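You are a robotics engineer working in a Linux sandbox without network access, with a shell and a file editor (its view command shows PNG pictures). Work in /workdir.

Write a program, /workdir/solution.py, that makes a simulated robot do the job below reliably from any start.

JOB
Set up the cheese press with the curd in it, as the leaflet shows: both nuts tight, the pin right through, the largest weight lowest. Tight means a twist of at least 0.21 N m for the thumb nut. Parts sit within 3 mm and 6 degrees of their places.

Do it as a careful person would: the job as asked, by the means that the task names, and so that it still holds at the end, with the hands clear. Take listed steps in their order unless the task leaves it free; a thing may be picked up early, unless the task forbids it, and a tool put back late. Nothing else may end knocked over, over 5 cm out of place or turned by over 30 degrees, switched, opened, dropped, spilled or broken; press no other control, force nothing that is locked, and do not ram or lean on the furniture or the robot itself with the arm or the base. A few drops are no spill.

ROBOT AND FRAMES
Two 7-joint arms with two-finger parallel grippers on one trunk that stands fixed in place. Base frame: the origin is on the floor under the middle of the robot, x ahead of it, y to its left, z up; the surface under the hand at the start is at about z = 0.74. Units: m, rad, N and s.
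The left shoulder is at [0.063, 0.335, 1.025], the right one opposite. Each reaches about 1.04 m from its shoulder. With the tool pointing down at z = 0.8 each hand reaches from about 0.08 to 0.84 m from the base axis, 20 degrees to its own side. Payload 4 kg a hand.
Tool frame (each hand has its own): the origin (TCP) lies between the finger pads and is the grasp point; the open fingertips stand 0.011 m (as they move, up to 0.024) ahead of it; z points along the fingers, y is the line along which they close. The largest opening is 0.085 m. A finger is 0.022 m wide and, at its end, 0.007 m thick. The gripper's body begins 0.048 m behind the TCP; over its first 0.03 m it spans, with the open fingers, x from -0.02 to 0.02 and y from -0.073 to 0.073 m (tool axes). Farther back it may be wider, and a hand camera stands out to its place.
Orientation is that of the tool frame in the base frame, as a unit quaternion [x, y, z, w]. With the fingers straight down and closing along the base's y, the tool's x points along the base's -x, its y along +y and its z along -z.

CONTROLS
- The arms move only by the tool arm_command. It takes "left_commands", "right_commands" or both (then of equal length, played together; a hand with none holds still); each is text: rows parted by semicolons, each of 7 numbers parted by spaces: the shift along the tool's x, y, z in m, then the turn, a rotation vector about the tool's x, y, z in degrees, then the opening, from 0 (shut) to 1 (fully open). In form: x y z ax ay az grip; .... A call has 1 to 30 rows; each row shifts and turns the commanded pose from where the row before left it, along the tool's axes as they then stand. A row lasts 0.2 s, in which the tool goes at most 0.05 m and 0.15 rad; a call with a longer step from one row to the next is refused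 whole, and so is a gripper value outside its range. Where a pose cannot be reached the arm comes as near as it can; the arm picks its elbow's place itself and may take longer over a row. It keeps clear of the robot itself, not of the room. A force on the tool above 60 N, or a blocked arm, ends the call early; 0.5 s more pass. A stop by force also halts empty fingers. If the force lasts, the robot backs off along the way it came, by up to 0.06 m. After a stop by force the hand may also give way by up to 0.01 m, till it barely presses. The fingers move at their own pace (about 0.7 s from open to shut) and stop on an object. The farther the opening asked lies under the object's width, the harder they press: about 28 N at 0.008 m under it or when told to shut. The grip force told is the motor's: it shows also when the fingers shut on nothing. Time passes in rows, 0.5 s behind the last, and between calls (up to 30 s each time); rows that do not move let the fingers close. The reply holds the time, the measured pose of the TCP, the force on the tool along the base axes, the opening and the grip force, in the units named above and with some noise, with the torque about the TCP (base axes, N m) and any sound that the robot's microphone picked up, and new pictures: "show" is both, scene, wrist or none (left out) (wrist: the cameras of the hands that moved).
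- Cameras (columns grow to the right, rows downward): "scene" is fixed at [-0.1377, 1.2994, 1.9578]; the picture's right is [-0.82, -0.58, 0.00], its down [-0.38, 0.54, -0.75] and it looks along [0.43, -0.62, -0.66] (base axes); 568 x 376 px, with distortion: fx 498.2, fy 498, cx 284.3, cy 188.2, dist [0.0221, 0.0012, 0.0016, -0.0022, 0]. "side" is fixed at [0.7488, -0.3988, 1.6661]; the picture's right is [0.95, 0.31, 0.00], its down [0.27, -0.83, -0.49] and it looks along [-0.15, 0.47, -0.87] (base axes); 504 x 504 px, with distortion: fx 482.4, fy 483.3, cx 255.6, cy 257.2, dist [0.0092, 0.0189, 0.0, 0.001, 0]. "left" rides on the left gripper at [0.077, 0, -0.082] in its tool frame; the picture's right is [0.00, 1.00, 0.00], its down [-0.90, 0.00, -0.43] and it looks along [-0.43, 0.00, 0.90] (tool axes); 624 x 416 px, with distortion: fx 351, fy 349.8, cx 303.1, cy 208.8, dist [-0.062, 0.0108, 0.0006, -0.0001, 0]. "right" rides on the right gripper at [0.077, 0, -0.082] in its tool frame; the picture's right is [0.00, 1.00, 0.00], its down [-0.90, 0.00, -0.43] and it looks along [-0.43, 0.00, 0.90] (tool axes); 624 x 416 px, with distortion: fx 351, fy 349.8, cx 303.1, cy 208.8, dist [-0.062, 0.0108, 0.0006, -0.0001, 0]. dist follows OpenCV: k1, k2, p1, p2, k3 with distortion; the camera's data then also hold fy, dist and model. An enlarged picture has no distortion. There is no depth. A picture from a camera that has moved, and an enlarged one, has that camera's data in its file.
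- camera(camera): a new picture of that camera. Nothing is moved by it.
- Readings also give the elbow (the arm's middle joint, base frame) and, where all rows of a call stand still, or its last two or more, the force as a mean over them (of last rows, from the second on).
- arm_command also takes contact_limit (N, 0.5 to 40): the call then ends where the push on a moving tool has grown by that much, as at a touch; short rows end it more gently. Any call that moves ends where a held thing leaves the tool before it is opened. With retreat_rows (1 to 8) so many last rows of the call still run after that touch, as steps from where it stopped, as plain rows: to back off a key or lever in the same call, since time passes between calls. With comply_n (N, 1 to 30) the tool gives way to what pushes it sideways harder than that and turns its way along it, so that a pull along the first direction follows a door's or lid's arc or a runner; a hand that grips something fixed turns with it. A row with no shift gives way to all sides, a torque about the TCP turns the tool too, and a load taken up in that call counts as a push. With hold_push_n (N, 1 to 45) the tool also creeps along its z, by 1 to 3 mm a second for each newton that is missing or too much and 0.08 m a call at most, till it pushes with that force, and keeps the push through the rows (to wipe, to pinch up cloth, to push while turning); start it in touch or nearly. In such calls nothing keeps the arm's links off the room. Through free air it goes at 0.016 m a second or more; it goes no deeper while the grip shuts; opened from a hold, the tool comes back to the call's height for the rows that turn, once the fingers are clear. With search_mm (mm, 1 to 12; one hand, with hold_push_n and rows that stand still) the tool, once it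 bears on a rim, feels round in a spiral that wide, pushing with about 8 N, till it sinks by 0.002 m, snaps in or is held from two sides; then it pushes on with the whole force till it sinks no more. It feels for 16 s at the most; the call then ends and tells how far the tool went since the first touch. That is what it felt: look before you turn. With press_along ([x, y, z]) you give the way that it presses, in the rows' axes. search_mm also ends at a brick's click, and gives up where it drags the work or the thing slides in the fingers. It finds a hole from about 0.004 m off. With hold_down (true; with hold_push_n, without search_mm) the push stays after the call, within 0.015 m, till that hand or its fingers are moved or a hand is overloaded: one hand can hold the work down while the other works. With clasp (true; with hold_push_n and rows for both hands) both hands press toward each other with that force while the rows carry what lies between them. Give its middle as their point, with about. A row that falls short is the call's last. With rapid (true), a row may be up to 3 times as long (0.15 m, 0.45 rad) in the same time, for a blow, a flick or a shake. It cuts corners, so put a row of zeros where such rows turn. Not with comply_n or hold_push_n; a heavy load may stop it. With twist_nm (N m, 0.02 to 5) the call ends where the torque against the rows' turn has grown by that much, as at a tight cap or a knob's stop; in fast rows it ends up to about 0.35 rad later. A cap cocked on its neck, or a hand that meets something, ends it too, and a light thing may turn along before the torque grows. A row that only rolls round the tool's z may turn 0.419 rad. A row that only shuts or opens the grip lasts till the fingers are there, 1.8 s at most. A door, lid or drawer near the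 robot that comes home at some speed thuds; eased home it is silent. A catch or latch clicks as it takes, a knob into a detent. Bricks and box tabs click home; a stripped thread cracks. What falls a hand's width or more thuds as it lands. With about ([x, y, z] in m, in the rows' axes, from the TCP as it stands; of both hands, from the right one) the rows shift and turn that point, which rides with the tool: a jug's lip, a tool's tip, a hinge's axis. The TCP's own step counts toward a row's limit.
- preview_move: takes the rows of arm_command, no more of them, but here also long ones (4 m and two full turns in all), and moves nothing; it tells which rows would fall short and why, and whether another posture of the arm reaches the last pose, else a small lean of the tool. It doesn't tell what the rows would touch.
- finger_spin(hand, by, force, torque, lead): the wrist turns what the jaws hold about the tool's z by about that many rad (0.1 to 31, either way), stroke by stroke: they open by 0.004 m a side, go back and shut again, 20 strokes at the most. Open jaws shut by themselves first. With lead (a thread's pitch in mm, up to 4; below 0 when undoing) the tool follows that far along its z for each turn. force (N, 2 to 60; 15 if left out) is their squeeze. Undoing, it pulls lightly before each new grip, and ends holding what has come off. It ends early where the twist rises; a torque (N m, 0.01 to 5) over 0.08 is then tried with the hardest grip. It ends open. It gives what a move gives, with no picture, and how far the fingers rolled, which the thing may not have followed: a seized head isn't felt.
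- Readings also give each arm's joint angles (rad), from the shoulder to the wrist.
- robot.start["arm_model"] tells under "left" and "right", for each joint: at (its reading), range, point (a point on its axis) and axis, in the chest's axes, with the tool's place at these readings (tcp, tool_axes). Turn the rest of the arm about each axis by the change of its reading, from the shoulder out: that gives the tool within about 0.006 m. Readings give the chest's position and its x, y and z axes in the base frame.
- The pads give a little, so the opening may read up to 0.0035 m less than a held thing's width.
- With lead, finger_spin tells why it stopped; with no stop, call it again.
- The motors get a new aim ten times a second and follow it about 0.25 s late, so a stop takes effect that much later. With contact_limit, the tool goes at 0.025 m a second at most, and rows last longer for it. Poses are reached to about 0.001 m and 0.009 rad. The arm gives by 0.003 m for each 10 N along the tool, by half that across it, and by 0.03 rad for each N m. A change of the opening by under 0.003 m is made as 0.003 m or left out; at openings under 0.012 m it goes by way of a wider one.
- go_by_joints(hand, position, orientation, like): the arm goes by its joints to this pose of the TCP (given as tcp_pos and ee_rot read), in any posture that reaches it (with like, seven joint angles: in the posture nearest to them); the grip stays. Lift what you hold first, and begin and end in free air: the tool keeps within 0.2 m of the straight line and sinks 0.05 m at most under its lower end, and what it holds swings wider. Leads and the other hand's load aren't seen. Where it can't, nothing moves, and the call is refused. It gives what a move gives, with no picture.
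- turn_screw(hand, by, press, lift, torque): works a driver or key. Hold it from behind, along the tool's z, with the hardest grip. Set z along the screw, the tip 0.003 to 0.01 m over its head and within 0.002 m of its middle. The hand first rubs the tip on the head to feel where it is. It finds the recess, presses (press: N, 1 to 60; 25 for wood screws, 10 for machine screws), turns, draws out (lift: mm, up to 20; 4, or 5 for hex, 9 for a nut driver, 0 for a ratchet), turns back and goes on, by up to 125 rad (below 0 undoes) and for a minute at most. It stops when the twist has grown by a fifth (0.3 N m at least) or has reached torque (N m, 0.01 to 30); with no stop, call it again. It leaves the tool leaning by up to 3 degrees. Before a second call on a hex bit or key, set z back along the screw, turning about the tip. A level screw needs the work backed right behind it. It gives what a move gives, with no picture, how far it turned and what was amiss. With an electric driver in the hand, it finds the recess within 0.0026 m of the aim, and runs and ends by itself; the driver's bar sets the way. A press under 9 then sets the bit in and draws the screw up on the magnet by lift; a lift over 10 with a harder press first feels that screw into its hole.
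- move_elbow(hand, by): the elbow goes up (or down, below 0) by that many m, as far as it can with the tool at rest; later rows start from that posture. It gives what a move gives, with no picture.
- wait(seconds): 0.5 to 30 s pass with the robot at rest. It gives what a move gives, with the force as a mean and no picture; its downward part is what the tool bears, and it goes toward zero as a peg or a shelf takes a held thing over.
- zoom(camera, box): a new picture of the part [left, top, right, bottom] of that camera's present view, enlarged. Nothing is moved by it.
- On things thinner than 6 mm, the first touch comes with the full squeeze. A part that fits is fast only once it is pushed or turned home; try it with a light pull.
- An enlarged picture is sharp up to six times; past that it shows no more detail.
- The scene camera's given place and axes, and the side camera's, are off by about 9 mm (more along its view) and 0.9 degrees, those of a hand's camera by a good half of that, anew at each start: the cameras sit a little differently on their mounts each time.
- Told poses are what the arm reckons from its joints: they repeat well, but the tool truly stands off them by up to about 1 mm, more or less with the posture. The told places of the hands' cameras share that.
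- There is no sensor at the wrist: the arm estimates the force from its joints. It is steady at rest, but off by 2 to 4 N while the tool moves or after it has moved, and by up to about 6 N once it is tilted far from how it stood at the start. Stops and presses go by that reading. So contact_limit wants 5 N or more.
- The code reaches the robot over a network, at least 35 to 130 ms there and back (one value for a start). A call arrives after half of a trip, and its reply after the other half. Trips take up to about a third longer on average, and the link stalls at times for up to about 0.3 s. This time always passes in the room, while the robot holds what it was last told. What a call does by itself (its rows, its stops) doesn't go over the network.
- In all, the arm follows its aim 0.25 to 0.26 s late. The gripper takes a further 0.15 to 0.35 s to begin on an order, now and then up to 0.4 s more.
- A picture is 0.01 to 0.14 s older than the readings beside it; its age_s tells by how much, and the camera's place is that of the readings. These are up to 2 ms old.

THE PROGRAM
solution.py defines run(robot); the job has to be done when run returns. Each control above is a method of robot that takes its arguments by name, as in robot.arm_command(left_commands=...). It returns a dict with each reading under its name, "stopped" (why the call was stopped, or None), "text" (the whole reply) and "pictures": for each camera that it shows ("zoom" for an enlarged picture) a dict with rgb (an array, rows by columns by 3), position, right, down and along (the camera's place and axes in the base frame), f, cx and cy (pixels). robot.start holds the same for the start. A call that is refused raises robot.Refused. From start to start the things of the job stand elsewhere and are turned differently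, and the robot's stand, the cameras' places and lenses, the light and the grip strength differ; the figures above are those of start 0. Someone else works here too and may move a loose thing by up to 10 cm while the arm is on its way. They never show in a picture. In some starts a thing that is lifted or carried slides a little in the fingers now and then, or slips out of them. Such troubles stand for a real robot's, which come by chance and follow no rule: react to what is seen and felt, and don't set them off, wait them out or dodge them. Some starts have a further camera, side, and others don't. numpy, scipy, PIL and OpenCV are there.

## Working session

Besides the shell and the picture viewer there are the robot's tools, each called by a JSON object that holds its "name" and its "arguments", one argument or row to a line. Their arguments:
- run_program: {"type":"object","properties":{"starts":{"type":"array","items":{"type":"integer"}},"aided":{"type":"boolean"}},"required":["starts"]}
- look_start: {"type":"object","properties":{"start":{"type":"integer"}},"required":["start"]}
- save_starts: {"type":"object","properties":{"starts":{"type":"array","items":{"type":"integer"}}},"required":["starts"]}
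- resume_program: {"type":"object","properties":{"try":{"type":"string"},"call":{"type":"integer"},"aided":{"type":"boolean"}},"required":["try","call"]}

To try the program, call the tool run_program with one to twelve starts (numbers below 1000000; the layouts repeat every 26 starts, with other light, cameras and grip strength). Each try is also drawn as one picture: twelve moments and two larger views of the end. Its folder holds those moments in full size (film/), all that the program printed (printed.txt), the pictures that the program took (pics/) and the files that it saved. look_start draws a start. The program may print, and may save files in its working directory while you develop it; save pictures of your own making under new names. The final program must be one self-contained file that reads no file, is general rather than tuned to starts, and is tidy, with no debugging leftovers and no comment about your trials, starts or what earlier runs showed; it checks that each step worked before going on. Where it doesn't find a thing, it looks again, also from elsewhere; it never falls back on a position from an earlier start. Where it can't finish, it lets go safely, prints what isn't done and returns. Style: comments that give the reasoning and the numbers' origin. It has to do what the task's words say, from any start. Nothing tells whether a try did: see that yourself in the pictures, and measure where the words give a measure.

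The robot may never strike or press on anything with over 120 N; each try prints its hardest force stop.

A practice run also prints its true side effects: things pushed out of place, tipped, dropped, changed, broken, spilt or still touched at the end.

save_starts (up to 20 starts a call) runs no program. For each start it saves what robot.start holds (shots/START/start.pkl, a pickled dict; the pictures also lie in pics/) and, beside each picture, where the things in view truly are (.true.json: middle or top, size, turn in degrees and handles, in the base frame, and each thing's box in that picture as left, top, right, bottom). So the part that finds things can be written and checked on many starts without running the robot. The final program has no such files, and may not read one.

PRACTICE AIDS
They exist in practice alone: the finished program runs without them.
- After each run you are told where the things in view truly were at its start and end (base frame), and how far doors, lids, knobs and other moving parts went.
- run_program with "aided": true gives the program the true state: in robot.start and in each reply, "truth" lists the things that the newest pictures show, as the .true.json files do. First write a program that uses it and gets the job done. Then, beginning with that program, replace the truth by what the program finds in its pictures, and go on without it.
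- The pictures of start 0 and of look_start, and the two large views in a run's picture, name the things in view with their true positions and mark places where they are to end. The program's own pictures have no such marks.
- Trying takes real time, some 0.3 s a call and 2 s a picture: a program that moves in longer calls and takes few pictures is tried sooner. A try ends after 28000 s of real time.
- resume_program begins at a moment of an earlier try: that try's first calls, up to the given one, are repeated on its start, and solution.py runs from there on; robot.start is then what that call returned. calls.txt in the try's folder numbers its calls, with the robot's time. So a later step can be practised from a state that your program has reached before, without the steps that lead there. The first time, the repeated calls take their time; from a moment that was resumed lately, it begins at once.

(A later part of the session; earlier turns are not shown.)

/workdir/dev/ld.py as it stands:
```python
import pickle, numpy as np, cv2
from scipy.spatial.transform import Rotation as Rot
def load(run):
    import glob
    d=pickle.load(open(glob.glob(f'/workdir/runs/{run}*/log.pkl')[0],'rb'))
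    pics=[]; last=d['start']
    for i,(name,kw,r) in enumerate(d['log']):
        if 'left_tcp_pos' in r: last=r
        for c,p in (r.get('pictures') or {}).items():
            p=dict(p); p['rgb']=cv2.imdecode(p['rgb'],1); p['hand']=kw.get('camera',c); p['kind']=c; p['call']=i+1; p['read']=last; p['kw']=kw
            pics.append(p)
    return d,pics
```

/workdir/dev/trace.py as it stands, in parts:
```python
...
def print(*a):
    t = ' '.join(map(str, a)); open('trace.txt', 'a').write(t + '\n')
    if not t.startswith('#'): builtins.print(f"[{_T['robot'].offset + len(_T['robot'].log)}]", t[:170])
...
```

```bash
cd /workdir; cat src/60_bench.py src/65_nuts.py
```

```text
# ---------------------------------------------------------------- the bench

AREA = ((0.28, -0.7), (1.15, 0.75))  # what of the table the arms can reach or come near
# Large things are sought first, since their edges would mislead the search for small ones.
SOUGHT = ["base", "leaflet", "rail", "arm", "dish", "mould", "saucer", "curd", "follower", "holder", "large weight",
          "middle weight", "plunger", "first nut", "second nut", "small weight", "pin"]
OBSTACLES = {"leaflet", "holder", "saucer"}


def resting(name, turn=None, floor=TABLE):
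    """The pose of a thing that lies turned on a level floor."""
    pose = frame(turn=turn)
    return shifted(pose, Z * (floor - apply(pose, SHAPES[name].wires)[:, 2].min()))


def lying(slope=0):
    """The turn that lays a round thing on its side, with its z rising by a slope in degrees."""
    return spin(Y * (90 - slope) * DEG)


def rests(name):
    """The ways in which a thing may be lying."""
    if name == "leaflet":
        return [frame(Z * (TABLE + 11 * MM), spin(-Y * 55 * DEG))]
    if name == "curd":  # on its saucer or beside it
        return [resting(name, floor=TABLE + 5 * MM), resting(name)]
    if name == "pin":  # on the table, leaning on its holder, or in its cradle
        return [*(resting(name, lying(slope)) for slope in (0, 10, 20, -12)), resting(name, lying(), TABLE + 12.5 * MM)]
    return [resting(name)]


def upright(pose):
    return abs(pose[2, 2]) > 0.995


def sliding(name, pose, shift, turn):
    """The freedom of a thing that stands on something level; one that lies or leans may also rise and dip."""
    shifts, turns = [X * shift, Y * shift], [] if name in ROUND and upright(pose) else [Z * turn]
    if name in PARTS and not upright(pose):
        shifts.append(Z * 3 * MM)
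        turns.append(unit(np.cross(Z, pose[:3, 2])) * 6 * DEG)
    return Freedom(shifts, turns, SHAPES[name].middle)


class Bench:
    """The hands and what they know of the things on the table."""

    def __init__(self, robot):
        self.hands = [Hand(robot, side) for side in ("left", "right")]
        self.poses = {}  # of all things that are not in a hand
        self.press = ["base"]  # what is put together so far and moves as one

    def others(self, *but):
        return [(SHAPES[name], pose) for name, pose in self.poses.items() if name not in but]

    # ------------------------------------------------------------ getting about

    def room(self, hand, tool, enough, floor=0.0):
        """How near the hand and its load would come to anything, or to a floor above the table."""
        others = [(TABLE_TOP[0], shifted(TABLE_TOP[1], floor * Z)), *self.others()]
        least = clearance(hand_shape(round(hand.width / MM), 0), tool, others, enough)
        return min(least, clearance(hand.load[0], tool @ hand.load[1], others, enough)) if hand.load else least

    def travel(self, hand, goal):
        """Go to a pose straight up, across and straight down, no higher than it takes to pass everything."""
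        margin = 18 * MM
        at, angle = hand.between(hand.pose, goal)
        count = math.ceil(max(gap(hand.pose, goal) / 0.035, angle / 0.13, 1))
        poses, lifts = [at(k / count) for k in range(count + 1)], np.zeros(count + 1)
        for k, pose in enumerate(poses):
            # Loose things may have been moved, so the open table is crossed above the tallest of them.
            floor = 60 * MM * (min(gap(pose, hand.pose), gap(pose, goal)) > 0.08)
            while (room := self.room(hand, shifted(pose, Z * lifts[k]), margin, floor)) < margin:
                lifts[k] += max(margin - room, 8 * MM)
        lifts = ndimage.maximum_filter1d(lifts, 3)
        for a, b in itertools.combinations(range(count + 1), 2):  # no dips between two heights
            lifts[a:b + 1] = np.maximum(lifts[a:b + 1], np.linspace(lifts[a], lifts[b], b - a + 1))
        way = [shifted(pose, Z * lift) for pose, lift in zip(poses, lifts)]
        stopped = hand.move(way[0], *way, goal, step=0.048)
        trace("joints", "", hand, goal)
        if stopped or gap(hand.pose, goal) > 6 * MM:
            raise Trouble(f"the {hand.side} hand did not get through: {stopped or 'it fell short'}")

    def park(self, hand):
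        if gap(hand.pose, hand.home) > 0.02:
            self.travel(hand, hand.home)

    def use(self, hand):
        """One arm works at a time."""
        for other in self.hands:
            if other is not hand:
                self.park(other)

    def vantage(self, hand, tool, marks):
        """A pose, turned like a tool pose, from which the camera sees most of some points close up."""
        best, best_score = None, -math.inf
        for distance, pitch, side in itertools.product((0.165, 0.2, 0.25, 0.3), (19, 10, 28), (0, -14, 14)):
            ray = unit([-math.tan(pitch * DEG), math.tan(side * DEG), 1])
            pose = frame(marks.mean(0) - tool[:3, :3] @ (hand.mount[:3, 3] + distance * ray), tool[:3, :3])
            handicap = distance + abs(pitch - 19) / 300 + abs(side) / 300
            if 1 - handicap < best_score or hand.strain(pose) == math.inf:
                continue
            screens = [*self.others(), (hand.fingers(), pose), *([(hand.load[0], pose @ hand.load[1])] if hand.load else [])]
            pixels = hand.pixels(pose, marks)[0]
            seen = in_sight(apply(pose, hand.mount[:3, 3]), marks + 3 * MM * Z, screens, MM)
            score = np.mean(seen & ((pixels > 20) & (pixels < hand.picture_size - 20)).all(1)) - handicap
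            if score > best_score and self.room(hand, pose, 20 * MM) >= 20 * MM:
                best, best_score = pose, score
        if best is None:
            raise Trouble(f"the {hand.side} camera has no place to look from")
        return best

    # ------------------------------------------------------------ finding things

    def overhead(self, hand, x, y, height):
        """Bring the camera over a place, looking as nearly straight down as is easy for the arm."""
        def tool(pitch, rise):
            camera = frame((x + rise * math.tan(pitch), y, TABLE + rise), spin(Y * pitch) @ np.c_[-Y, -X, -Z])
            return camera @ inverse(hand.mount)

        self.use(hand)
        options = itertools.product(np.arange(-45, 26, 5) * DEG, height + np.arange(8) * 0.03)
        for option in sorted(options, key=lambda option: hand.strain(tool(*option)) + abs(option[0]) + 5 * option[1]):
            if hand.strain(tool(*option)) < math.inf and self.room(hand, tool(*option), 25 * MM) >= 25 * MM:
                return self.travel(hand, tool(*option))
        raise Trouble(f"the {hand.side} camera cannot get over the table there")

    def find(self, name, views, ways, area=AREA):
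        """The best fit of a thing to the pictures, among the given ways of lying."""
        shape, known = SHAPES[name], self.others(name, "saucer")
        # The curd stands on its saucer and the pin may lie on its holder, so these must not explain them away.
        edges = [(view, *unexplained(view, self.others(name, "saucer", "holder" if name == "pin" else name)))
                 for view in views]
        if name == "pin" and (head := red_spot(views)) is not None:
            area = (head[:2] - 0.04, head[:2] + 0.04)
        if name == "leaflet":  # it stands behind the base
            area = ((self.poses["base"][0, 3] + 0.1, area[0][1]), area[1])
        fits = []
        for rest in ways:
            for guess in votes(edges, shape, rest, area, name in ROUND and upright(rest), 5):
                freedom = sliding(name, guess, 8 * MM, 3 * DEG)
                pose = locate([(view, shape) for view in views], guess, freedom, known, 1).pose
                # Pictures from far apart disagree by a millimetre or two, so each is scored by itself.
                scores = [refine([(view, shape)], pose, Freedom([X * MM, Y * MM]), known, (2, 1.5, 1.2)) for view in views]
                seen = sum(score.seen for score in scores)
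                fits.append(Fit(pose, sum(score.support * score.seen for score in scores) / (seen + 60), seen))
        return max(fits, key=lambda fit: fit.support, default=Fit(None, 0.0, 0))

    def sweep(self):
        """Eight pictures from 0.44 m up cover the table so that each place shows in several."""
        views = []
        for hand in self.hands:
            side = np.sign(hand.shoulder[1])
            for x, y in ((0.47, 0.43), (0.73, 0.43), (0.73, 0.14), (0.47, 0.14)):
                self.overhead(hand, x, side * y + 0.03, 0.44)
                views.append(hand.picture())
        return views

    def around(self, place, height, reach):
        """Two pictures of a piece of the table, from far enough apart to tell heights."""
        hand = min(self.hands, key=lambda hand: np.linalg.norm(hand.shoulder[:2] - place[:2]))
        views = []
        for side in (-1, 1):
            self.overhead(hand, place[0], place[1] + side * height / 4, height)
            views.append(hand.look(np.array([[*place[:2], TABLE]]), reach))
        return views

    def survey(self):
        views = self.sweep()
        for name in SOUGHT:
            fit = self.find(name, views, rests(name)[:1])
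            trace("survey", name, fit)
            if fit.support > 0.4 or name == "pin" and fit.pose is not None:
                self.poses[name] = fit.pose
        # Whatever lies between the things is sure to be table.
        self.table = Delaunay(np.vstack([apply(pose, shape.wires)[:, :2] for shape, pose in self.others()]))

    def seek(self, name, place=None):
        """Find a thing anew: round a place if there is one, else on the whole table."""
        fit = Fit(None, 0.0, 0)
        if place is not None:
            fit = self.find(name, self.around(place, 0.34, 0.17), rests(name), (place[:2] - 0.17, place[:2] + 0.17))
            trace("survey", name, fit)
        if fit.support < 0.45:
            fit = self.find(name, self.sweep(), rests(name))
            trace("survey", name, fit)
        if fit.support < (0.2 if name == "pin" else 0.4):
            raise Trouble(f"the {name} is nowhere to be seen")
        self.put(name, fit.pose)

    def close_up(self, name):
        """The pin is too thin for the pictures from high up to tell how it lies."""
        place = apply(self.poses[name], SHAPES[name].middle)
        views = self.around(place, 0.2, 0.06)
        fit = self.find(name, views, rests(name), (place[:2] - 0.05, place[:2] + 0.05))
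        trace("survey", name, fit)
        for view in views:
            trace("measure", name, fit, self.poses[name], view, self.others(name))
        if fit.support < 0.45:
            raise Trouble(f"the {name} is not where it was")
        self.put(name, fit.pose)

    def put(self, name, pose):
        """Note where a thing is; the parts of the press move together."""
        if name in self.press:
            change = pose @ inverse(self.poses[name])
            self.poses.update({other: change @ self.poses[other] for other in self.press})
        self.poses[name] = pose

    def measure(self, name, views, shift, turn=5 * DEG, extra=()):
        """Correct a thing's pose by close pictures."""
        pose = self.poses[name]
        fit = locate([(view, SHAPES[name]) for view in views], pose, sliding(name, pose, shift, turn),
                     [*self.others(name), *extra])
        trace("measure", name, fit, pose, views[-1], [*self.others(name), *extra])
        if fit.support < 0.45 or fit.seen < 25:
            raise Trouble(f"the {name} is not where it was")
        self.put(name, fit.pose)
# ---------------------------------------------------------------- the nuts

PITCH = 1.25 * MM
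THREAD = 7 * MM  # a nut slips over its stud until it is this far over the rail


def strokes(bench, name):
    """The hand, its pose in the nut's frame and the span of turns in which it can work the nut best."""
    part, seat = PARTS[name], bench.poses[name]
    others, step = [TABLE_TOP, *bench.others(name)], 7.5 * DEG
    options = []
    for lean in part.leans:
        tool = pinch(part, part.spots[0], lean, 1, [(part.down, part.dip)])
        poses = [seat @ level(0, k * step) @ tool for k in range(48)]
        crowded = np.array([crowding(pose, part.opening, others) for pose in poses])
        for hand in bench.hands:
            costs = np.tile(crowded + [effort(hand, pose, 0.04 * Z)[0] for pose in poses], 2)
            for first, count in itertools.product(range(48), range(5, 25)):
                # Short strokes take longer, and so does bringing the other hand.
                cost = costs[first:first + count + 1].max() + 32 / count + bool(lean) + (gap(hand.pose, seat) > 0.1)
                options.append((cost, hand, tool, first * step, count * step))
    cost, *best = min(options, key=lambda option: option[0])
    if cost == math.inf:
        raise Trouble(f"neither hand can turn the {name}")
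    return best


def screw_down(bench, name):
    """Turn a nut down in strokes until the pads are forced over its corners."""
    hand, tool, low, span = strokes(bench, name)
    part, seat = PARTS[name], bench.poses[name]
    trace("text", name, hand.side, 'lean %.0f span %.0f' % (math.acos(-tool[2, 2]) / DEG, span / DEG))
    # A row that only rolls the tool may turn three times as far as any other.
    stride = 0.41 if tool[2, 2] < -0.9999 else 0.14
    # A light push makes the thread catch. The firm one, about 9 N, keeps the loose base from turning along.
    shut, light, firm = part.width - 12 * MM, 2.4 * MM, 6 * MM

    def at(turn, down=0.0):
        return shifted(seat, -down * Z) @ level(0, low + span - turn) @ tool

    def arc(start, end, down=0.0):
        return [at(turn, down) for turn in np.linspace(start, end, math.ceil(abs(end - start) / stride) + 1)[1:]]

    def play(start, *items):
        if hand.play([*items, items[-1]], start):
            raise Trouble(f"turning the {name} was stopped: {hand.reply['stopped']}")

    bench.use(hand)
    hand.grip(part.opening)
    bench.travel(hand, at(0, -25 * MM))
    hand.move(at(0), step=8 * MM)
    for _ in range(int((THREAD - 0.3 * MM) / PITCH * 2 * math.pi / span)):
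        play(None, at(0), shut, at(0, light), *arc(0, span, light), part.opening, at(span), *arc(span, 0))
    # The head has eight flats, so the jaws widen by 2 mm every 45 degrees once it stands fast.
    turns = np.linspace(0, span, round(span / (12 * DEG)) + 1)
    slips, twists = 0, []
    for _ in range(int(5 * math.pi / span)):
        play(None, at(0), shut, at(0, firm))
        widths, o = [hand.width], []
        for before, turn in zip(turns, turns[1:]):
            play(at(before, firm), *arc(before, turn, firm))
            o.append(f'{hand.torque[2]:.2f}/{hand.width / MM:.1f}/{hand.force[2]:.0f}')
            twists.append(hand.torque[2])
            widths.append(hand.width)
            if hand.width - min(widths) > 1.1 * MM:
                slips, widths = slips + 1, [hand.width]
            if slips == 3:
                break
        trace("text", name, *o)
        play(at(turn, firm), at(turn, light), part.opening, at(turn), *arc(turn, 0))
        if slips == 3:
            break
    return hand
```

```bash
cd /workdir; cat src/70_job.py; cat dev/x_job.py dev/trace.py dev/log.py
```

```text
# ---------------------------------------------------------------- the job

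def seat_of(bench, name):
    part = PARTS[name]
    return bench.poses[part.on] @ part.seat


def keep_turn(name, pose, like):
    """The pose among those that look the same which is turned most like another."""
    if name not in ROUND:
        return pose
    change = pose[:3, :3].T @ like[:3, :3]
    return pose @ level(0, math.atan2(change[1, 0] - change[0, 1], change[0, 0] + change[1, 1]))


def plan(bench, name):
    """The grip for a part's next move, and whether that move ends on its seat."""
    start, goals = bench.poses[name], alike(name, seat_of(bench, name))
    others = [TABLE_TOP, *bench.others(name)]
    direct = best_grip(bench.hands, name, start, goals, others)
    best, limit = direct, direct.cost - 5  # setting it down on the way has to be worth the trouble
    if limit > 0:
        for stop in stops(bench, name):
            onward = best_grip(bench.hands, name, stop, goals, others, True, limit)
            if onward.hand:
                first = best_grip(bench.hands, name, start, alike(name, stop), others, False, limit - onward.cost)
                if first.hand:
                    best, limit = first, first.cost + onward.cost
    if not best.hand:
        raise Trouble(f"neither hand can get at the {name}")
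    return best, best is direct


def stops(bench, name):
    """Free places on the table, in the middle of the arms' reach, where a part can be set down."""
    shape, others = SHAPES[name], bench.others(name)
    rest = resting(name, lying() if name == "pin" else None)
    rest = shifted(rest, -apply(rest, shape.middle) * [1, 1, 0])
    middle = np.array([0.5, bench.poses["base"][1, 3]])
    places = sorted(itertools.product(np.arange(0.4, 0.66, 0.02), np.arange(-0.3, 0.42, 0.02)),
                    key=lambda place: np.linalg.norm(place - middle))
    for yaw in [0] if name in ROUND and upright(rest) else np.arange(12) * 30 * DEG:
        for place in places:
            pose = level([*place, 0], yaw) @ rest
            if (bench.table.find_simplex(apply(pose, shape.wires[::5])[:, :2]) >= 0).all() \
                    and clearance(shape, pose, others, 30 * MM) >= 30 * MM:
                yield pose
                break


def in_hand(hand, name, view, others):
    """Measure how a part lies between the pads; it can slide along them and swing about the closing line."""
    shape, held = hand.load
    tool = hand.pose
    pivot = apply(inverse(held), Z * (fingertip(hand.width) - 5 * MM))
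    x, y, z = tool[:3, :3].T
    rocking = [x * DEG] if name in ("dish", "curd") else []  # the others have flat or straight sides
    slight = Freedom([x * MM, y * MM, z * MM], [y * DEG, *rocking], pivot)
    wide = Freedom([x * 8 * MM, z * 8 * MM], [y * 14 * DEG], pivot)
    fit = refine([(view, shape)], tool @ held, slight, others, (6, 4, 3, 2, 1.5, 1.2))
    slid = refine([(view, shape)], locate([(view, shape)], tool @ held, wide, others).pose, slight, others)
    fit = slid if slid.support > fit.support + 0.06 else fit
    trace("held", name, fit, tool @ held, view, others, tool)
    if fit.support < 0.4:
        raise Trouble(f"the {name} is not seen between the fingers")
    hand.load = (shape, inverse(tool) @ fit.pose)


def pick(bench, name, grip):
    hand, part, shape = grip.hand, PARTS[name], SHAPES[name]
    views = []

    def tool():
        return keep_turn(name, bench.poses[name], grip.take) @ inverse(grip.held)

    def look(shift):
        views.append(hand.look(apply(bench.poses[name], shape.wires[::5]), shift))
        # One picture does for a thing that stands on the table, since its height is known.
        bench.measure(name, views[-1:] if upright(bench.poses[name]) else views, shift)

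    bench.use(hand)
    hand.grip(part.opening)
    points = apply(bench.poses[name], shape.wires[::3])
    bench.travel(hand, bench.vantage(hand, tool(), points[points[:, 2] > points[:, 2].mean()]))
    look(10 * MM)
    above = 22 * MM
    while bench.room(hand, shifted(tool(), above * Z), 12 * MM) < 12 * MM and above < 60 * MM:
        above += 4 * MM
    bench.travel(hand, shifted(tool(), above * Z))
    look(4 * MM)
    if hand.move(shifted(tool(), (above - 6 * MM) * Z), tool(), step=4 * MM, contact_limit=7):
        raise Trouble(f"the fingers met something beside the {name}")
    hand.settle(tool(), 0.8 * MM)
    trace("at", name, hand, tool())
    hand.origin = keep_turn(name, bench.poses[name], grip.take)
    held = inverse(hand.pose) @ hand.origin
    held[1, 3] = grip.held[1, 3]  # the pads centre it
    if name == "curd":
        # 7 mm of squash take about 3 N: enough to carry it and well under the 7 N that dent it.
        hand.grip(part.width - 7 * MM)
        hand.note(hand.robot.wait(seconds=1.5))
        shape = curd_shape(hand.width / MM + 1.3)
    else:
        hand.grip(part.width - 12 * MM)
        if not -3.5 * MM < hand.width - part.width < 2.5 * MM:
            raise Trouble(f"the fingers did not close on the {name}")
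    trace("shut", name, hand, tool())
    hand.load = (shape, held)
    del bench.poses[name]
    if hand.move(shifted(hand.pose, 25 * MM * Z), step=8 * MM):
        raise Trouble(f"the {name} did not come up: {hand.reply['stopped']}")


def let_go(bench, name, hand):
    bench.poses[name] = hand.pose @ hand.load[1]
    hand.load = None
    hand.grip(PARTS[name].opening)


def slide_in(hand, goal, way, sway=0 * X):
    """Go on to a pose with care, slowest at first and at last; tell how far short of it a touch came.

    Swaying over the first millimetres finds an opening that has no chamfer.
    """
    length = (goal[:3, 3] - hand.pose[:3, 3]) @ way
    gone, poses = 0.0, []
    while gone < length:
        swaying = sway.any() and gone < 8 * MM
        gone = min(gone + (0.5 if swaying else 2 if gone < 9 * MM or gone > length - 7 * MM else 5) * MM, length)
        poses.append(shifted(goal, (gone - length) * way + swaying * math.cos(len(poses) * math.pi / 2) * sway))
    hand.play(poses + [goal], contact_limit=7)
    return (goal[:3, 3] - hand.pose[:3, 3]) @ way


def set_down(bench, name, hand, pose):
    """Stand a part on the table. If it is not seen in the hand, the touch alone finds the table."""
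    bench.travel(hand, shifted(pose, 25 * MM * Z) @ inverse(hand.load[1]))
    with contextlib.suppress(Trouble):
        in_hand(hand, name, hand.look(apply(hand.pose @ hand.load[1], hand.load[0].wires[::5]), 8 * MM), bench.others())
    slide_in(hand, shifted(pose, -MM * Z) @ inverse(hand.load[1]), -Z)
    let_go(bench, name, hand)
    bench.poses[name] = pose


def put_in(bench, name, grip, nudge):
    """Bring a held part onto its seat, aiming a nudge beside it, and let go; where it sticks, keep hold."""
    hand, part = grip.hand, PARTS[name]

    def seat():
        return keep_turn(name, seat_of(bench, name), grip.put)

    def way():
        return seat()[:3, :3] @ part.way

    def tool(back):
        return shifted(seat(), -back * way()) @ inverse(hand.load[1])

    def look(*points):
        view = hand.look(np.vstack([apply(hand.pose @ hand.load[1], hand.load[0].wires[::5]), *points]), 8 * MM)
        in_hand(hand, name, view, bench.others())
        return view

    marks = apply(bench.poses[part.on], part.marks)
    bench.travel(hand, bench.vantage(hand, tool(0), marks))
    bench.measure(part.on, [look(marks)], 6 * MM, 3 * DEG, [(hand.load[0], hand.pose @ hand.load[1])])
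    # The arm has 0.4 mm to the fork's back wall, so it goes in 3 mm before it and is then pushed back.
    x, y = seat()[:3, :2].T * MM
    back, sway = (3 * x, 1.3 * y) if name == "arm" else (0 * x, 0 * y)
    aside = back + nudge[0] * x + nudge[1] * y
    bench.travel(hand, shifted(tool(part.depth + 12 * MM), aside))
    look()
    over = shifted(tool(part.depth + 4 * MM), aside)
    hand.move(over, step=4 * MM)
    hand.settle(over, points=apply(hand.load[1] @ inverse(part.seat), part.marks))
    trace("over", name, hand, over)
    goal = shifted(tool(part.early or -1 * MM), aside)
    short = slide_in(hand, goal, way(), sway)
    trace("in", name, hand, goal, short)
    with contextlib.suppress(Trouble):  # it may have slid in the pads instead of going in
        look()
    trace("true", name, hand, tool(0))
    if max(short - MM, (tool(part.early)[:3, 3] - hand.pose[:3, 3]) @ way() - MM) > 2.3 * MM:
        print(f"the {name} stuck {short / MM:.0f} mm short of its seat")
        hand.move(shifted(over, -8 * MM * way()), step=8 * MM)
        return False
    if back.any():
        slide_in(hand, shifted(hand.pose, -1.3 * back), -unit(back))
        trace("back", name, hand, tool(0))
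    let_go(bench, name, hand)
    bench.poses[name] = seat()
    return True


def check(bench, name, hand):
    """See from above the opened fingers that a part sits on its seat."""
    shape, seat = SHAPES[name], bench.poses[name]
    hand.move(shifted(hand.pose, 45 * MM * Z), step=0.015)
    view = hand.look(apply(seat, shape.wires[::5]), 8 * MM)
    fit = locate([(view, shape)], seat, sliding(name, seat, 4 * MM, 2 * DEG), bench.others(name))
    trace("measure", name, fit, seat, view, bench.others(name))
    if fit.support < 0.5 or gap(fit.pose, seat) > 3.5 * MM:
        raise Trouble(f"the {name} is not seen on its seat")
    bench.press.append(name)


def recover(bench, name):
    """Leave both hands empty and clear of the work; tell where the part was last."""
    for hand in bench.hands:
        if hand.load and hand.width > PARTS[name].width - (9 if name == "curd" else 3.5) * MM:
            set_down(bench, name, hand, hand.origin)
        elif hand.load:
            let_go(bench, name, hand)
        if bench.room(hand, hand.pose, 15 * MM) < 15 * MM:
            hand.grip(PARTS[name].opening)
            hand.move(shifted(hand.pose, 45 * MM * Z), step=0.015)
    return apply(bench.poses.pop(name), SHAPES[name].middle) if name in bench.poses else None


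def assemble(bench, name):
    place = None
    for _ in range(6):
        try:
            if name not in bench.poses:
                bench.seek(name, place)
            if name == "pin":
                bench.close_up(name)
            grip, direct = plan(bench, name)
            trace("plan", name, grip, direct)
            pick(bench, name, grip)
            if not direct:
                set_down(bench, name, grip.hand, grip.put)
                continue
            if not any(put_in(bench, name, grip, nudge) for nudge in ((0, 0), (0, 0), (1, 1), (-1, -1))):
                raise Trouble(f"the {name} does not go in")
            return check(bench, name, screw_down(bench, name) if "nut" in name else grip.hand)
        except Trouble as trouble:
            print('TROUBLE', trouble)
            place = recover(bench, name)
    raise Trouble(f"the {name} could not be put in")


def begin(robot):
    bench = Bench(robot)
    for hand in bench.hands:
        hand.calibrate()
        hand.move(shifted(hand.pose, 0.05 * Z))
        hand.unwind(hand.home)
    bench.survey()
    return bench
def snapshot(bench, robot, name):
    import pickle, copy
    keys = ('mount', 'told_mount', 'opening', 'lens', 'picture_size', 'shoulder', 'roll_sign', 'home', 'heading_sign')
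    _T.setdefault('snaps', {})[name] = dict(call=robot.offset + len(robot.log), bench={k: copy.deepcopy(v) for k, v in vars(bench).items() if k not in ('hands', 'robot')},
        hands=[{**{k: getattr(h, k) for k in keys}, 'side': h.side, 'load': h.load and (([n for n, s in SHAPES.items() if s is h.load[0]] + ['curd'])[0], h.load[1])} for h in bench.hands], mem=copy.deepcopy(_T.get('mem')))
    pickle.dump(_T['snaps'], open('snaps.pkl', 'wb'))

def restore(robot):
    import pickle
    name, s = pickle.load(open('/workdir/dev/resume.pkl', 'rb'))
    bench = Bench.__new__(Bench); vars(bench).update(s['bench']); bench.hands = []; bench.robot = robot
    for d in s['hands']:
        h = Hand.__new__(Hand); vars(h).update(d); h.robot = robot; h.origin = None; h.note(robot.start)
        h.load = d['load'] and (SHAPES[d['load'][0]], d['load'][1]); bench.hands.append(h)
    vars(bench).setdefault('press', ['base'] + list(PARTS)[:list(PARTS).index(name.replace('screw ', ''))])
    robot.offset = s['call']; _T['mem'] = s.get('mem')
    return bench, name

def run(robot):
    robot = _T['robot'] = Log(robot)
    try:
        names = list(PARTS)
        if robot.start.get('pictures') and robot.start['time'] < 0.05:
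            bench = begin(robot)
        else:
            bench, name = restore(robot)
            if name not in names:
                name = experiment(bench, name)
                if not name: return
            names = names[names.index(name):]
        for name in names:
            snapshot(bench, robot, name)
            assemble(bench, name)
        for hand in bench.hands: bench.park(hand)
        print('DONE')
    except Trouble as e:
        print('GAVE UP', e)
    finally:
        robot.save()
_T = {'n': 0, 'robot': None, 'brief': []}
import builtins
def print(*a):
    t = ' '.join(map(str, a)); open('trace.txt', 'a').write(t + '\n')
    if not t.startswith('#'): builtins.print(f"[{_T['robot'].offset + len(_T['robot'].log)}]", t[:170])
def trace(kind, name, *a):
    f1 = lambda v: '[' + ' '.join(f'{x:.1f}' for x in v) + ']'
    R = _T['robot']; pre = f"#{R.offset + len(R.log)} {kind} {name}:"
    if kind == 'text': print(pre, *a)
    elif kind == 'joints':
        h = a[0]; _, heading, lean, elbow, bend, roll = h.posture(a[1]); d = h.joints - [h.heading_sign * heading, lean, 0, elbow, 0, bend, h.roll_sign * roll]
        if abs(d).max() > 1.4 or gap(h.pose, a[1]) > 3 * MM: print(pre, h.side, f1(h.joints), f1(d), f'{gap(h.pose, a[1]) / MM:.1f}')
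    elif kind == 'survey' and a[0].pose is None: print(pre, 'none')
    elif kind == 'survey':
        f = a[0]; print(pre, f'{f.support:.2f} {f.seen}', f1(f.pose[:3, 3] / MM), f'yaw {yaw_of(f.pose) / DEG:.0f} tilt {tilt_of(f.pose) / DEG:.0f}')
    elif kind in ('measure', 'held'):
        f, guess, view, others = a[:4]; B = a[4][:3, :3].T if kind == 'held' else np.eye(3); c = SHAPES[name].middle
        print(pre, f'{f.support:.2f} {f.seen}', f1(B @ (apply(f.pose, c) - apply(guess, c)) / MM), f1(B @ turn_of(f.pose @ inverse(guess)) / DEG), f'z {f.pose[2, 3] / MM - 740:.1f} tilt {tilt_of(f.pose) / DEG:.1f}')
        im = view.rgb[:, :, ::-1].copy(); _, px, an = outline(view, SHAPES[name], f.pose, others)
        if len(px) and len(view.edgels[0]):
            off, far, _ = matches(view, px, an)
            for (x, y), d, o in zip(px, far, off):
                cv2.circle(im, (int(x * 16), int(y * 16)), 16, (0, 255, 0) if d < 4 and abs(o) < 1.5 else (255, 0, 255), -1, cv2.LINE_AA, 4)
        cv2.putText(im, f'{pre} {f.support:.2f}', (4, 16), 0, .55, (0, 0, 255), 2)
        _T['n'] += 1; cv2.imwrite(f"t{_T['n']:03d}_{R.offset + len(R.log)}_{kind}_{name.replace(' ', '')}.jpg", im)
    elif kind == 'plan':
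        g = a[0]; T = g.put @ inverse(g.held); K = g.take @ inverse(g.held)
        print(pre, g.hand.side, 'direct' if a[1] else 'relay', f'cost {g.cost:.1f} lean {math.acos(min(1, -T[2, 2])) / DEG:.0f}', 'take', f1(np.array(g.hand.posture(K))[[0,4,5]] / [MM, DEG, DEG]), 'put', f1(np.array(g.hand.posture(T))[[0,4,5]] / [MM, DEG, DEG]))
    else:
        h, goal = a[:2]
        print(pre, f"t {h.reply['time']:.0f} off", f1((h.pose - goal)[:3, 3] / MM), f1(turn_of(h.pose @ inverse(goal)) / DEG), 'F', f1(h.force), f'w {h.width / MM:.1f} sq {h.squeeze:.0f}', (h.reply['stopped'] or '')[:18], *[f'{x / MM:.1f}' for x in a[2:]])

class Log:
    """Development only: records every call and reply."""
    def __init__(self, robot):
        self._r = robot; self.start = robot.start; self.Refused = robot.Refused; self.log = []; self.offset = 0
    def __getattr__(self, name):
        f = getattr(self._r, name)
        def call(**kw):
            try:
                r = f(**kw)
            except self._r.Refused as e:
                self.log.append((name, kw, {'refused': str(e)})); raise
            d = dict(r)
            if d.get('pictures'):
                d['pictures'] = {c: {k: (v if k != 'rgb' else cv2.imencode('.jpg', v, [cv2.IMWRITE_JPEG_QUALITY, 97, cv2.IMWRITE_JPEG_SAMPLING_FACTOR, cv2.IMWRITE_JPEG_SAMPLING_FACTOR_444])[1]) for k, v in p.items()} for c, p in d['pictures'].items()}
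            self.log.append((name, kw, d))
            return r
        return call
    def save(self):
        import pickle
        pickle.dump({'start': self.start, 'log': self.log}, open('log.pkl', 'wb'))
```

```bash
cd /workdir; ls runs | tr '\n' ' '; echo; cat dev/t_pin.py dev/t_sv.py dev/x_survey.py dev/x_pins.py dev/src.py dev/sub.py; ls runs/032_start17; ls shots | tr '\n' ' '; ls shots/17 shots/17/pics; cat src/00_head.py
```

```text
003_start2 004_start0 005_start0 006_start0 007_start15 008_start15 009_start15 010_start15 010_start19 010_start2 011_start0 011_start17 012_start0 012_start17 012_start18 012_start2 012_start4 012_start7 013_start19 014_start19 015_start19 016_start19 017_start19 018_start19 019_start19 020_start2 020_start4 021_start19 022_start19 023_start19 024_start19 024_start2 025_start19 026_start19 027_start19 028_start19 029_start19 030_start19 031_start19 032_start0 032_start10 032_start13 032_start14 032_start17 032_start22 032_start24 032_start25 032_start4 032_start5 
exec(open('/workdir/dev/geo.py').read())
def trace(*a): pass
class R: pass
def benchof(run,snap='dish'):
    d,pics=load(run); s=pickle.load(open(glob.glob(f'/workdir/runs/{run}/snaps.pkl')[0],'rb'))[snap]
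    r=R(); r.start=d['start']; B=Bench(r); vars(B).update(s['bench'])
    for h,e in zip(B.hands,s['hands']): h.mount=e['mount']
    return B,d,pics
if __name__=='__main__':
  for i in (10,13,22,24,25):
    B,d,pics=benchof(f'032_start{i}'); W=B.poses; n='pin'
    for k in list(PARTS)[:9]: W[k]=seat_of(B,k)
    part=PARTS[n]; P=W[n]; rel=inverse(W['holder'])@P
    print(i,n,'at',P[:3,3]*1000,'axis',P[:3,2],'in holder',rel[:3,3]*1000,rel[:3,2])
    for P in (W[n],seat_of(B,n)):
      floor = apply(P, SHAPES[n].wires)[:, 2].min(); rows=[]
      for spot,lean,side in itertools.product(part.spots,part.leans,part.sides):
        for pose in alike(n,P):
            tool=pose@pinch(part,spot,lean,side,[(-pose[2,:3],apply(pose,spot)[2]-floor-2.3*MM),(part.down,part.dip)])
            e=min(effort(h,tool,.07*Z)[0] for h in B.hands)
            if tool[2,2]<-.5:
                sh=hand_shape(round(part.opening/MM),2)
                c={k:clearance(sh,tool,[(SHAPES[k],v)],.01)*1000 for k,v in W.items()}; c['table']=clearance(sh,tool,[TABLE_TOP],.01)*1000
                k=min(c,key=c.get); rows.append((e<math.inf,round(c[k],1),k,round(e,1),round(lean/DEG),side,round(min(h.posture(tool).stretch for h in B.hands),3)))
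      print('   ',sorted(rows,reverse=True)[:2], 'least stretch', min(r[-1] for r in rows))
exec(open('/workdir/dev/t_pin.py').read().split("if __name__")[0])
ims=[]
for run,ks in (('032_start17',(2,3,6,7)),('032_start24',(1,4))):
    B,d,pics=benchof(run); M={h.side:h.mount for h in B.hands}
    vs=[viewof(p,M) for p in pics if p['kind']!='zoom']
    for k in ks:
        ims.append(draw(vs[k],[(SHAPES[n],p,B.others(n)) for n,p in B.poses.items()]))
grid(ims,3,sc=.85)
def run(robot):
    robot = Log(robot)
    try:
        hands = [Hand(robot, s) for s in ("left", "right")]
        for h in hands:
            f = h.calibrate(); d = inverse(h.told_mount) @ h.mount
            print(h.side, round(f.support, 2), np.round(d[:3, 3] / MM, 1), np.round(turn_of(d) / DEG, 2))
        def park(h):
            s = np.sign(h.shoulder[1])
            return frame((0.30, s * 0.56, 1.05), pointing(-Z, s * 0.3))
        for h in hands[::-1]:
            h.move(shifted(h.pose, 0.06 * Z), park(h))
            if gap(h.pose, park(h)) > 0.005: print('short', h.reply['text'][:300])
        for h in hands:
            s = np.sign(h.shoulder[1])
            for x, y in ((0.50, 0.43), (0.73, 0.43), (0.73, 0.14), (0.50, 0.14)):
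                cam = frame((x, s * y + 0.03, TABLE + 0.44), pointing(-Z, 0) @ spin(-Z * math.pi / 2).T)
                cam[:3, :3] = np.array([[0, -1, 0], [-1, 0, 0], [0, 0, -1.0]])
                goal = cam @ inverse(h.mount)
                h.move(goal)
                if gap(h.pose, goal) > 0.005: print('short', h.reply['text'][:300])
                h.picture()
            h.move(park(h))
    finally:
        robot.save()
def run(robot):
    robot = _T['robot'] = Log(robot)
    try:
        bench = begin(robot)
        print('missing', [n for n in SOUGHT if n not in bench.poses])
        bench.close_up('pin')
        snapshot(bench, robot, 'dish')
        real = dict(bench.poses)
        for n in list(PARTS)[:9]: bench.poses[n] = seat_of(bench, n)
        grip, direct = plan(bench, 'pin'); trace('plan', 'pin', grip, direct)
        bench.poses = real
        pick(bench, 'pin', grip)
        set_down(bench, 'pin', grip.hand, grip.hand.origin)
        grip.hand.move(shifted(grip.hand.pose, .05 * Z))
    except Trouble as e:
        print('GAVE UP', e)
    finally:
        robot.save()
import glob
for _f in sorted(glob.glob('/workdir/src/*.py')):
    exec(compile(open(_f).read(), _f, 'exec'))
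def sub(f,a,b):
    f='/workdir/'+f; s=open(f).read(); assert s.count(a)==1,(f,a,s.count(a)); open(f,'w').write(s.replace(a,b))
def between(f,a,b,new):
    f='/workdir/'+f; s=open(f).read(); i=s.index(a); j=s.index(b,i) if b else len(s); open(f,'w').write(s[:i]+new+s[j:])
calls.txt
film
film.png
log.pkl
pics
printed.txt
snaps.pkl
solution.py
t001_29_measure_pin.jpg
t002_29_measure_pin.jpg
t003_32_measure_pin.jpg
t004_34_measure_pin.jpg
t005_39_held_pin.jpg
trace.txt
0 1 10 11 12 13 14 15 16 17 18 19 2 20 21 22 23 24 25 3 4 5 6 7 8 9 shots/17:
pics
start.pkl

shots/17/pics:
000_left.json
000_left.png
000_left.true.json
000_right.json
000_right.png
000_right.true.json
000_scene.json
000_scene.png
000_scene.true.json
000_side.json
000_side.png
000_side.true.json
"""Set up the cheese press as its leaflet shows."""

import collections
import contextlib
import functools
import itertools
import math

import cv2
import numpy as np
from scipy import ndimage
from scipy.spatial import Delaunay, cKDTree
from scipy.spatial.transform import Rotation

PIXEL_CENTRE = 0.5
```

```bash
cd /workdir; cat dev/t_plan2.py; cat dev/tr.py; python -c "
import json;d=json.load(open('shots/17/pics/000_scene.true.json'));print(json.dumps(d)[:3500])"
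```

```text
exec(open('/workdir/dev/t_plan.py').read().split("if __name__")[0])
def trace(*a): pass
for i in map(int,sys.argv[1:]) if len(sys.argv)>1 else range(26):
    r=R(); r.start=pickle.load(open(f'/workdir/shots/{i}/start.pkl','rb')); B=Bench(r); tr=truth(i)
    lf=[t for t in tr if t['name']=='leaflet']
    import tr as TR
    B.poses=W=layout(i) if not lf else None
    o=f'{i:2d}'; t0=time.time()
    b=W['base']; W['leaflet']=frame([b[0,3]+0.19,b[1,3],0.751],spin(-Y*55*DEG))
    B.table=Delaunay(np.vstack([apply(pose, shape.wires)[:, :2] for shape, pose in B.others()]))
    for n,p in PARTS.items():
        for k in range(3):
            try: g,direct=plan(B,n)
            except Trouble: o+=f' {n[:3]} FAIL'; break
            if g.cost>4 or not direct or k: T=g.put@inverse(g.held); o+=f" {n[:3]} {g.hand.side[0].upper()}{math.acos(min(1,-T[2,2]))/DEG*np.sign(T[2,0]+.01):.0f} {g.cost:.1f}"+('' if direct else '>')
            if direct: break
            W[n]=g.put
        W[n]=seat_of(B,n)
        if 'nut' in n:
            h,tool,low,span=strokes(B,n); o+=f' [{h.side[0]}{math.acos(-tool[2,2])/DEG:.0f}/{span/DEG:.0f}]'
    print(o,'%.0fs'%(time.time()-t0),flush=True)
import json,glob
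def truth(i):
    d={}
    for f in glob.glob(f'/workdir/shots/{i}/pics/*.true.json'):
        for t in json.load(open(f))['things']:
            d[(t['name'],tuple(t['centre']))]=t
    return list(d.values())
if __name__=='__main__':
    names=sorted({t['name'] for i in range(26) for t in truth(i)})
    for n in names:
        print(n, {tuple(t['size']) for i in range(26) for t in truth(i) if t['name']==n})
        s=''
        for i in range(26):
            for t in truth(i):
                if t['name']==n: s+=f" {i}:({t['centre'][0]:.2f},{t['centre'][1]:.2f},{t['centre'][2]:.3f},{t['yaw']:.0f}"+(f",t{t['tilt']}" if t['tilt'] else '')+')'
        print(s)
{"time_s": 0.0, "things": [{"name": "cheese press base", "centre": [0.728, -0.056, 0.812], "size": [0.32, 0.12, 0.145], "yaw": -82.0, "tilt": 0, "foot_top_z": [0.74, 0.885], "box": [271, 179, 380, 299]}, {"name": "whey dish", "centre": [0.63, 0.207, 0.749], "size": [0.094, 0.094, 0.018], "yaw": -99.0, "tilt": 0, "foot_top_z": [0.74, 0.758], "box": [344, 150, 378, 177]}, {"name": "cheese mould", "centre": [0.563, 0.4, 0.769], "size": [0.067, 0.067, 0.058], "yaw": -151.0, "tilt": 0, "foot_top_z": [0.74, 0.798], "box": [370, 104, 394, 132]}, {"name": "round of curd", "centre": [0.781, 0.251, 0.766], "size": [0.056, 0.056, 0.042], "yaw": -98.0, "tilt": 0, "foot_top_z": [0.745, 0.787], "box": [403, 167, 427, 190]}, {"name": "wooden follower", "centre": [0.837, 0.397, 0.754], "size": [0.058, 0.058, 0.028], "yaw": -174.0, "tilt": 0, "foot_top_z": [0.74, 0.768], "box": [446, 158, 468, 175]}, {"name": "head rail", "centre": [0.503, 0.076, 0.772], "size": [0.219, 0.032, 0.065], "yaw": -85.0, "tilt": 0, "foot_top_z": [0.74, 0.805], "box": [271, 128, 327, 191]}, {"name": "press plunger", "centre": [0.531, -0.27, 0.771], "size":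 [0.024, 0.024, 0.062], "yaw": -30.0, "tilt": 0, "foot_top_z": [0.74, 0.802], "box": [205, 225, 216, 244]}, {"name": "press arm", "centre": [0.605, -0.062, 0.769], "size": [0.297, 0.036, 0.058], "yaw": -89.0, "tilt": 0, "foot_top_z": [0.74, 0.798], "box": [249, 175, 329, 248]}, {"name": "pivot pin", "centre": [0.766, -0.345, 0.753], "size": [0.015, 0.06, 0.015], "yaw": 164.0, "tilt": 23, "foot_top_z": [0.734, 0.772], "box": [244, 315, 269, 335]}, {"name": "large iron weight", "centre": [0.637, -0.466, 0.746], "size": [0.054, 0.051, 0.012], "yaw": 89.0, "tilt": 0, "foot_top_z": [0.74, 0.752], "box": [159, 313, 186, 340]}, {"name": "middle iron weight", "centre": [0.668, -0.322, 0.746], "size": [0.045, 0.043, 0.012], "yaw": -155.0, "tilt": 0, "foot_top_z": [0.74, 0.752], "box": [223, 280, 243, 301]}, {"name": "small iron weight", "centre": [0.518, -0.401, 0.746], "size": [0.037, 0.035, 0.012], "yaw": -35.0, "tilt": 0, "foot_top_z": [0.74, 0.752], "box": [157, 264, 174, 280]}, {"name": "thumb nut", "centre": [0.583, 0.122, 0.747], "size": [0.028, 0.028, 0.014], "yaw": -88.0, "tilt": 0, "foot_top_z": [0.74, 0.754], "box": [325, 166, 335, 175]}, {"name": "thumb nut", "centre": [0.491, -0.174, 0.747], "size": [0.028, 0.028, 0.014], "yaw": -36.0, "tilt": 0, "foot_top_z": [0.74, 0.754], "box": [227, 205, 237, 215]}, {"name": "pin holder", "centre": [0.795, -0.299, 0.753], "size": [0.1, 0.056, 0.026], "yaw": -97.0, "tilt": 0, "foot_top_z": [0.74, 0.766], "box": [258, 300, 307, 347]}]}
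```

```bash
cd /workdir; cat dev/geo.py; cat dev/t_plan.py | head -40; grep -h survey runs/032_*/trace.txt | awk '{n=$3; if ($4 ~ /:$/) {n=n $4; s=$5} else s=$4; a[n]=a[n] " " s} END {for (k in a) print k, a[k]}'
```

```text
import sys; sys.path.insert(0,'/workdir/dev')
from ld import *
exec(open('/workdir/dev/src.py').read())
from tr import truth
np.set_printoptions(precision=2,suppress=True,linewidth=200)
NOM=frame([0.0768,0,-0.0809],spin(-25.535*DEG*Y)@np.array([[0,-1,0],[1,0,0],[0,0,1.]]))
def told(p):
    R=np.c_[p['right'],p['down'],p['along']]; u,_,vt=np.linalg.svd(R); R=u@vt@NOM[:3,:3].T
    return frame(p['read'][p['hand']+'_tcp_pos'],Rotation.from_quat(p['read'][p['hand']+'_ee_rot']).as_matrix())
def mount(q): return NOM@frame(np.array(q[:3])*MM,spin(np.array(q[3:])*DEG))
def mkview(p,q):
    if 'view' not in p: p['view']=View(p,np.eye(4)); p['tool']=told(p)
    v=p['view']; v.pose=p['tool']@mount(q); v.back=inverse(v.pose); v.eye=v.pose[:3,3]
    return v
def draw(v,items,sc=1):
    im=cv2.resize(v.rgb[:,:,::-1],None,fx=sc,fy=sc,interpolation=cv2.INTER_CUBIC)
    for sh,pose,*o in items:
        _,px,an=outline(v,sh,pose,*o)
        if not len(px): continue
        off,far,_=matches(v,px,an)
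        for (x,y),f,o in zip(px,far,off):
            cv2.circle(im,(int(((x+.5)*sc-.5)*16),int(((y+.5)*sc-.5)*16)),14,(0,255,0) if f<3 and abs(o)<1 else (255,0,255),-1,cv2.LINE_AA,4)
    return im
def grid(ims,cols,name='/workdir/dev/v.png',sc=1):
    H,W=int(ims[0].shape[0]*sc),int(ims[0].shape[1]*sc)
    a=[cv2.resize(i,(W,H),interpolation=cv2.INTER_AREA) for i in ims]
    while len(a)%cols: a.append(np.zeros_like(a[0]))
    cv2.imwrite(name,np.vstack([np.hstack(a[i:i+cols]) for i in range(0,len(a),cols)]))
def triang(vs,pxs):
    A=np.zeros((3,3));b=np.zeros(3)
    for v,px in zip(vs,pxs):
        d=unit(v.pose[:3,:3]@np.r_[(px-v.centre)/v.f,1]); M=np.eye(3)-np.outer(d,d); A+=M;b+=M@v.eye
    return np.linalg.solve(A,b)
def onplane(v,px,o,n):
    d=v.pose[:3,:3]@np.r_[(np.array(px)-v.centre)/v.f,1]; return v.eye+d*((o-v.eye)@n)/(d@n)

def mountof(d,pics,h):
    class R:
        start=d['start']
        def __init__(s): s.z=[p for p in pics if p['hand']==h][:2]
        def zoom(s,**k): return {'pictures':{'zoom':s.z.pop(0)}}
    H=Hand(R(),h); H.calibrate(); return H.mount
def viewof(p,M):
    T=told(p); v=View(p,T@M[p['hand']]); v.screens.append((hand_shape(round(p['read'][p['hand']+'_gripper_width']/MM),1,False),T)); return v
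TN={'base':'cheese press base','dish':'whey dish','mould':'cheese mould','curd':'round of curd','follower':'wooden follower','rail':'head rail','first nut':'thumb nut','second nut':'thumb nut','plunger':'press plunger','arm':'press arm','pin':'pivot pin','large weight':'large iron weight','middle weight':'middle iron weight','small weight':'small iron weight','holder':'pin holder','saucer':'curd saucer'}
CENTRE={'base':(20,0,72.5),'rail':(-27.5,0,32.5),'arm':(137,0,29),'pin':(0,0,12)}
def miss(name,pose,tr):
    c=apply(pose,np.array(CENTRE.get(name,(0,0,0)))*MM)
    return min((np.hypot(*(c[:2]-t['centre'][:2]))*1000 for t in tr if t['name']==TN.get(name)),default=-1)
exec(open('/workdir/dev/geo.py').read())
import time,sys
def layout(i):
    W={}; tr=sorted(truth(i),key=lambda t:-t['centre'][1]); nuts=['first nut','second nut']
    for t in tr:
        n=[k for k,v in TN.items() if v==t['name']][0]
        if 'nut' in n: n=nuts.pop(0)
        R=spin(Z*t['yaw']*DEG)
        if n=='pin':
            R=R@spin(X*t['tilt']*DEG)@np.c_[-Z,-X,Y]; W[n]=frame(np.array(t['centre'])-R@[0,0,.012],R)
            W[n][2,3]+=max(0,TABLE-apply(W[n],SHAPES[n].wires)[:,2].min())
        else:
            c=np.array(CENTRE.get(n,(0,0,0)))*MM*[1,1,0]; W[n]=frame(np.r_[t['centre'][:2],TABLE+.005*(n=='curd')]-R@c,R)
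    return W
class R: pass
if __name__=='__main__':
  for i in map(int,sys.argv[1:]) if len(sys.argv)>1 else range(26):
    r=R(); r.start=pickle.load(open(f'/workdir/shots/{i}/start.pkl','rb')); H=[Hand(r,s) for s in ('left','right')]
    W=layout(i); o=f'{i:2d}'; t0=time.time()
    for n,p in PARTS.items():
        seat=W[p.on]@p.seat
        g=best_grip(H,n,W[n],alike(n,seat),[TABLE_TOP]+[(SHAPES[k],v) for k,v in W.items() if k!=n])
        if g.hand: T=g.put@inverse(g.held); o+=f" {n[:3]} {g.hand.side[0].upper()}{math.acos(min(1,-T[2,2]))/DEG*np.sign(T[2,0]+.01):3.0f} {g.cost:4.1f}"
        else: o+=f" {n[:3]} ---------"
        W[n]=seat
    print(o,'%.0fs'%(time.time()-t0),flush=True)
plunger:  0.82 0.83 0.78 0.81 0.79 0.79 0.80 0.80 0.80 0.79
curd:  0.62 0.63 0.65 0.63 0.66 0.63 0.41 0.55 0.57 0.66
holder:  0.70 0.73 0.72 0.63 0.14 0.75 0.76 0.70 0.72 0.71
leaflet:  0.80 0.79 0.80 0.67 0.76 0.71 0.77 0.60 0.60 0.59
secondnut:  0.76 0.75 0.76 0.79 0.80 0.75 0.76 0.75 0.78 0.72
largeweight:  0.68 0.71 0.68 0.73 0.70 0.63 0.32 0.68 0.68 0.61
rail:  0.79 0.77 0.79 0.69 0.32 0.73 0.74 0.82 0.86 0.81
firstnut:  0.83 0.81 0.77 0.81 0.80 0.77 0.76 0.76 0.80 0.80
smallweight:  0.68 0.71 0.72 0.73 0.75 0.66 0.71 0.75 0.73 0.66
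mould:  0.82 0.76 0.72 0.64 0.76 0.71 0.68 0.63 0.68 0.77
pin:  0.53 0.63 0.53 0.64 0.54 0.59 0.51 0.73 0.56 0.48 0.55 0.51 0.63 0.63 0.54 0.71 0.51 0.62 0.55 0.66
middleweight:  0.67 0.66 0.67 0.62 0.65 0.64 0.64 0.69 0.59 0.66
saucer:  0.44 0.43 0.39 0.52 0.58 0.53 0.51 0.52 0.53 0.65
follower:  0.87 0.79 0.82 0.87 0.83 0.75 0.80 0.83 0.81 0.79
dish:  0.79 0.72 0.75 0.76 0.75 0.73 0.69 0.66 0.76 0.71
arm:  0.88 0.86 0.85 0.69 0.89 0.73 0.85 0.81 0.80 0.80
base:  0.70 0.83 0.87 0.66 0.81 0.73 0.82 0.85 0.84 0.86
```

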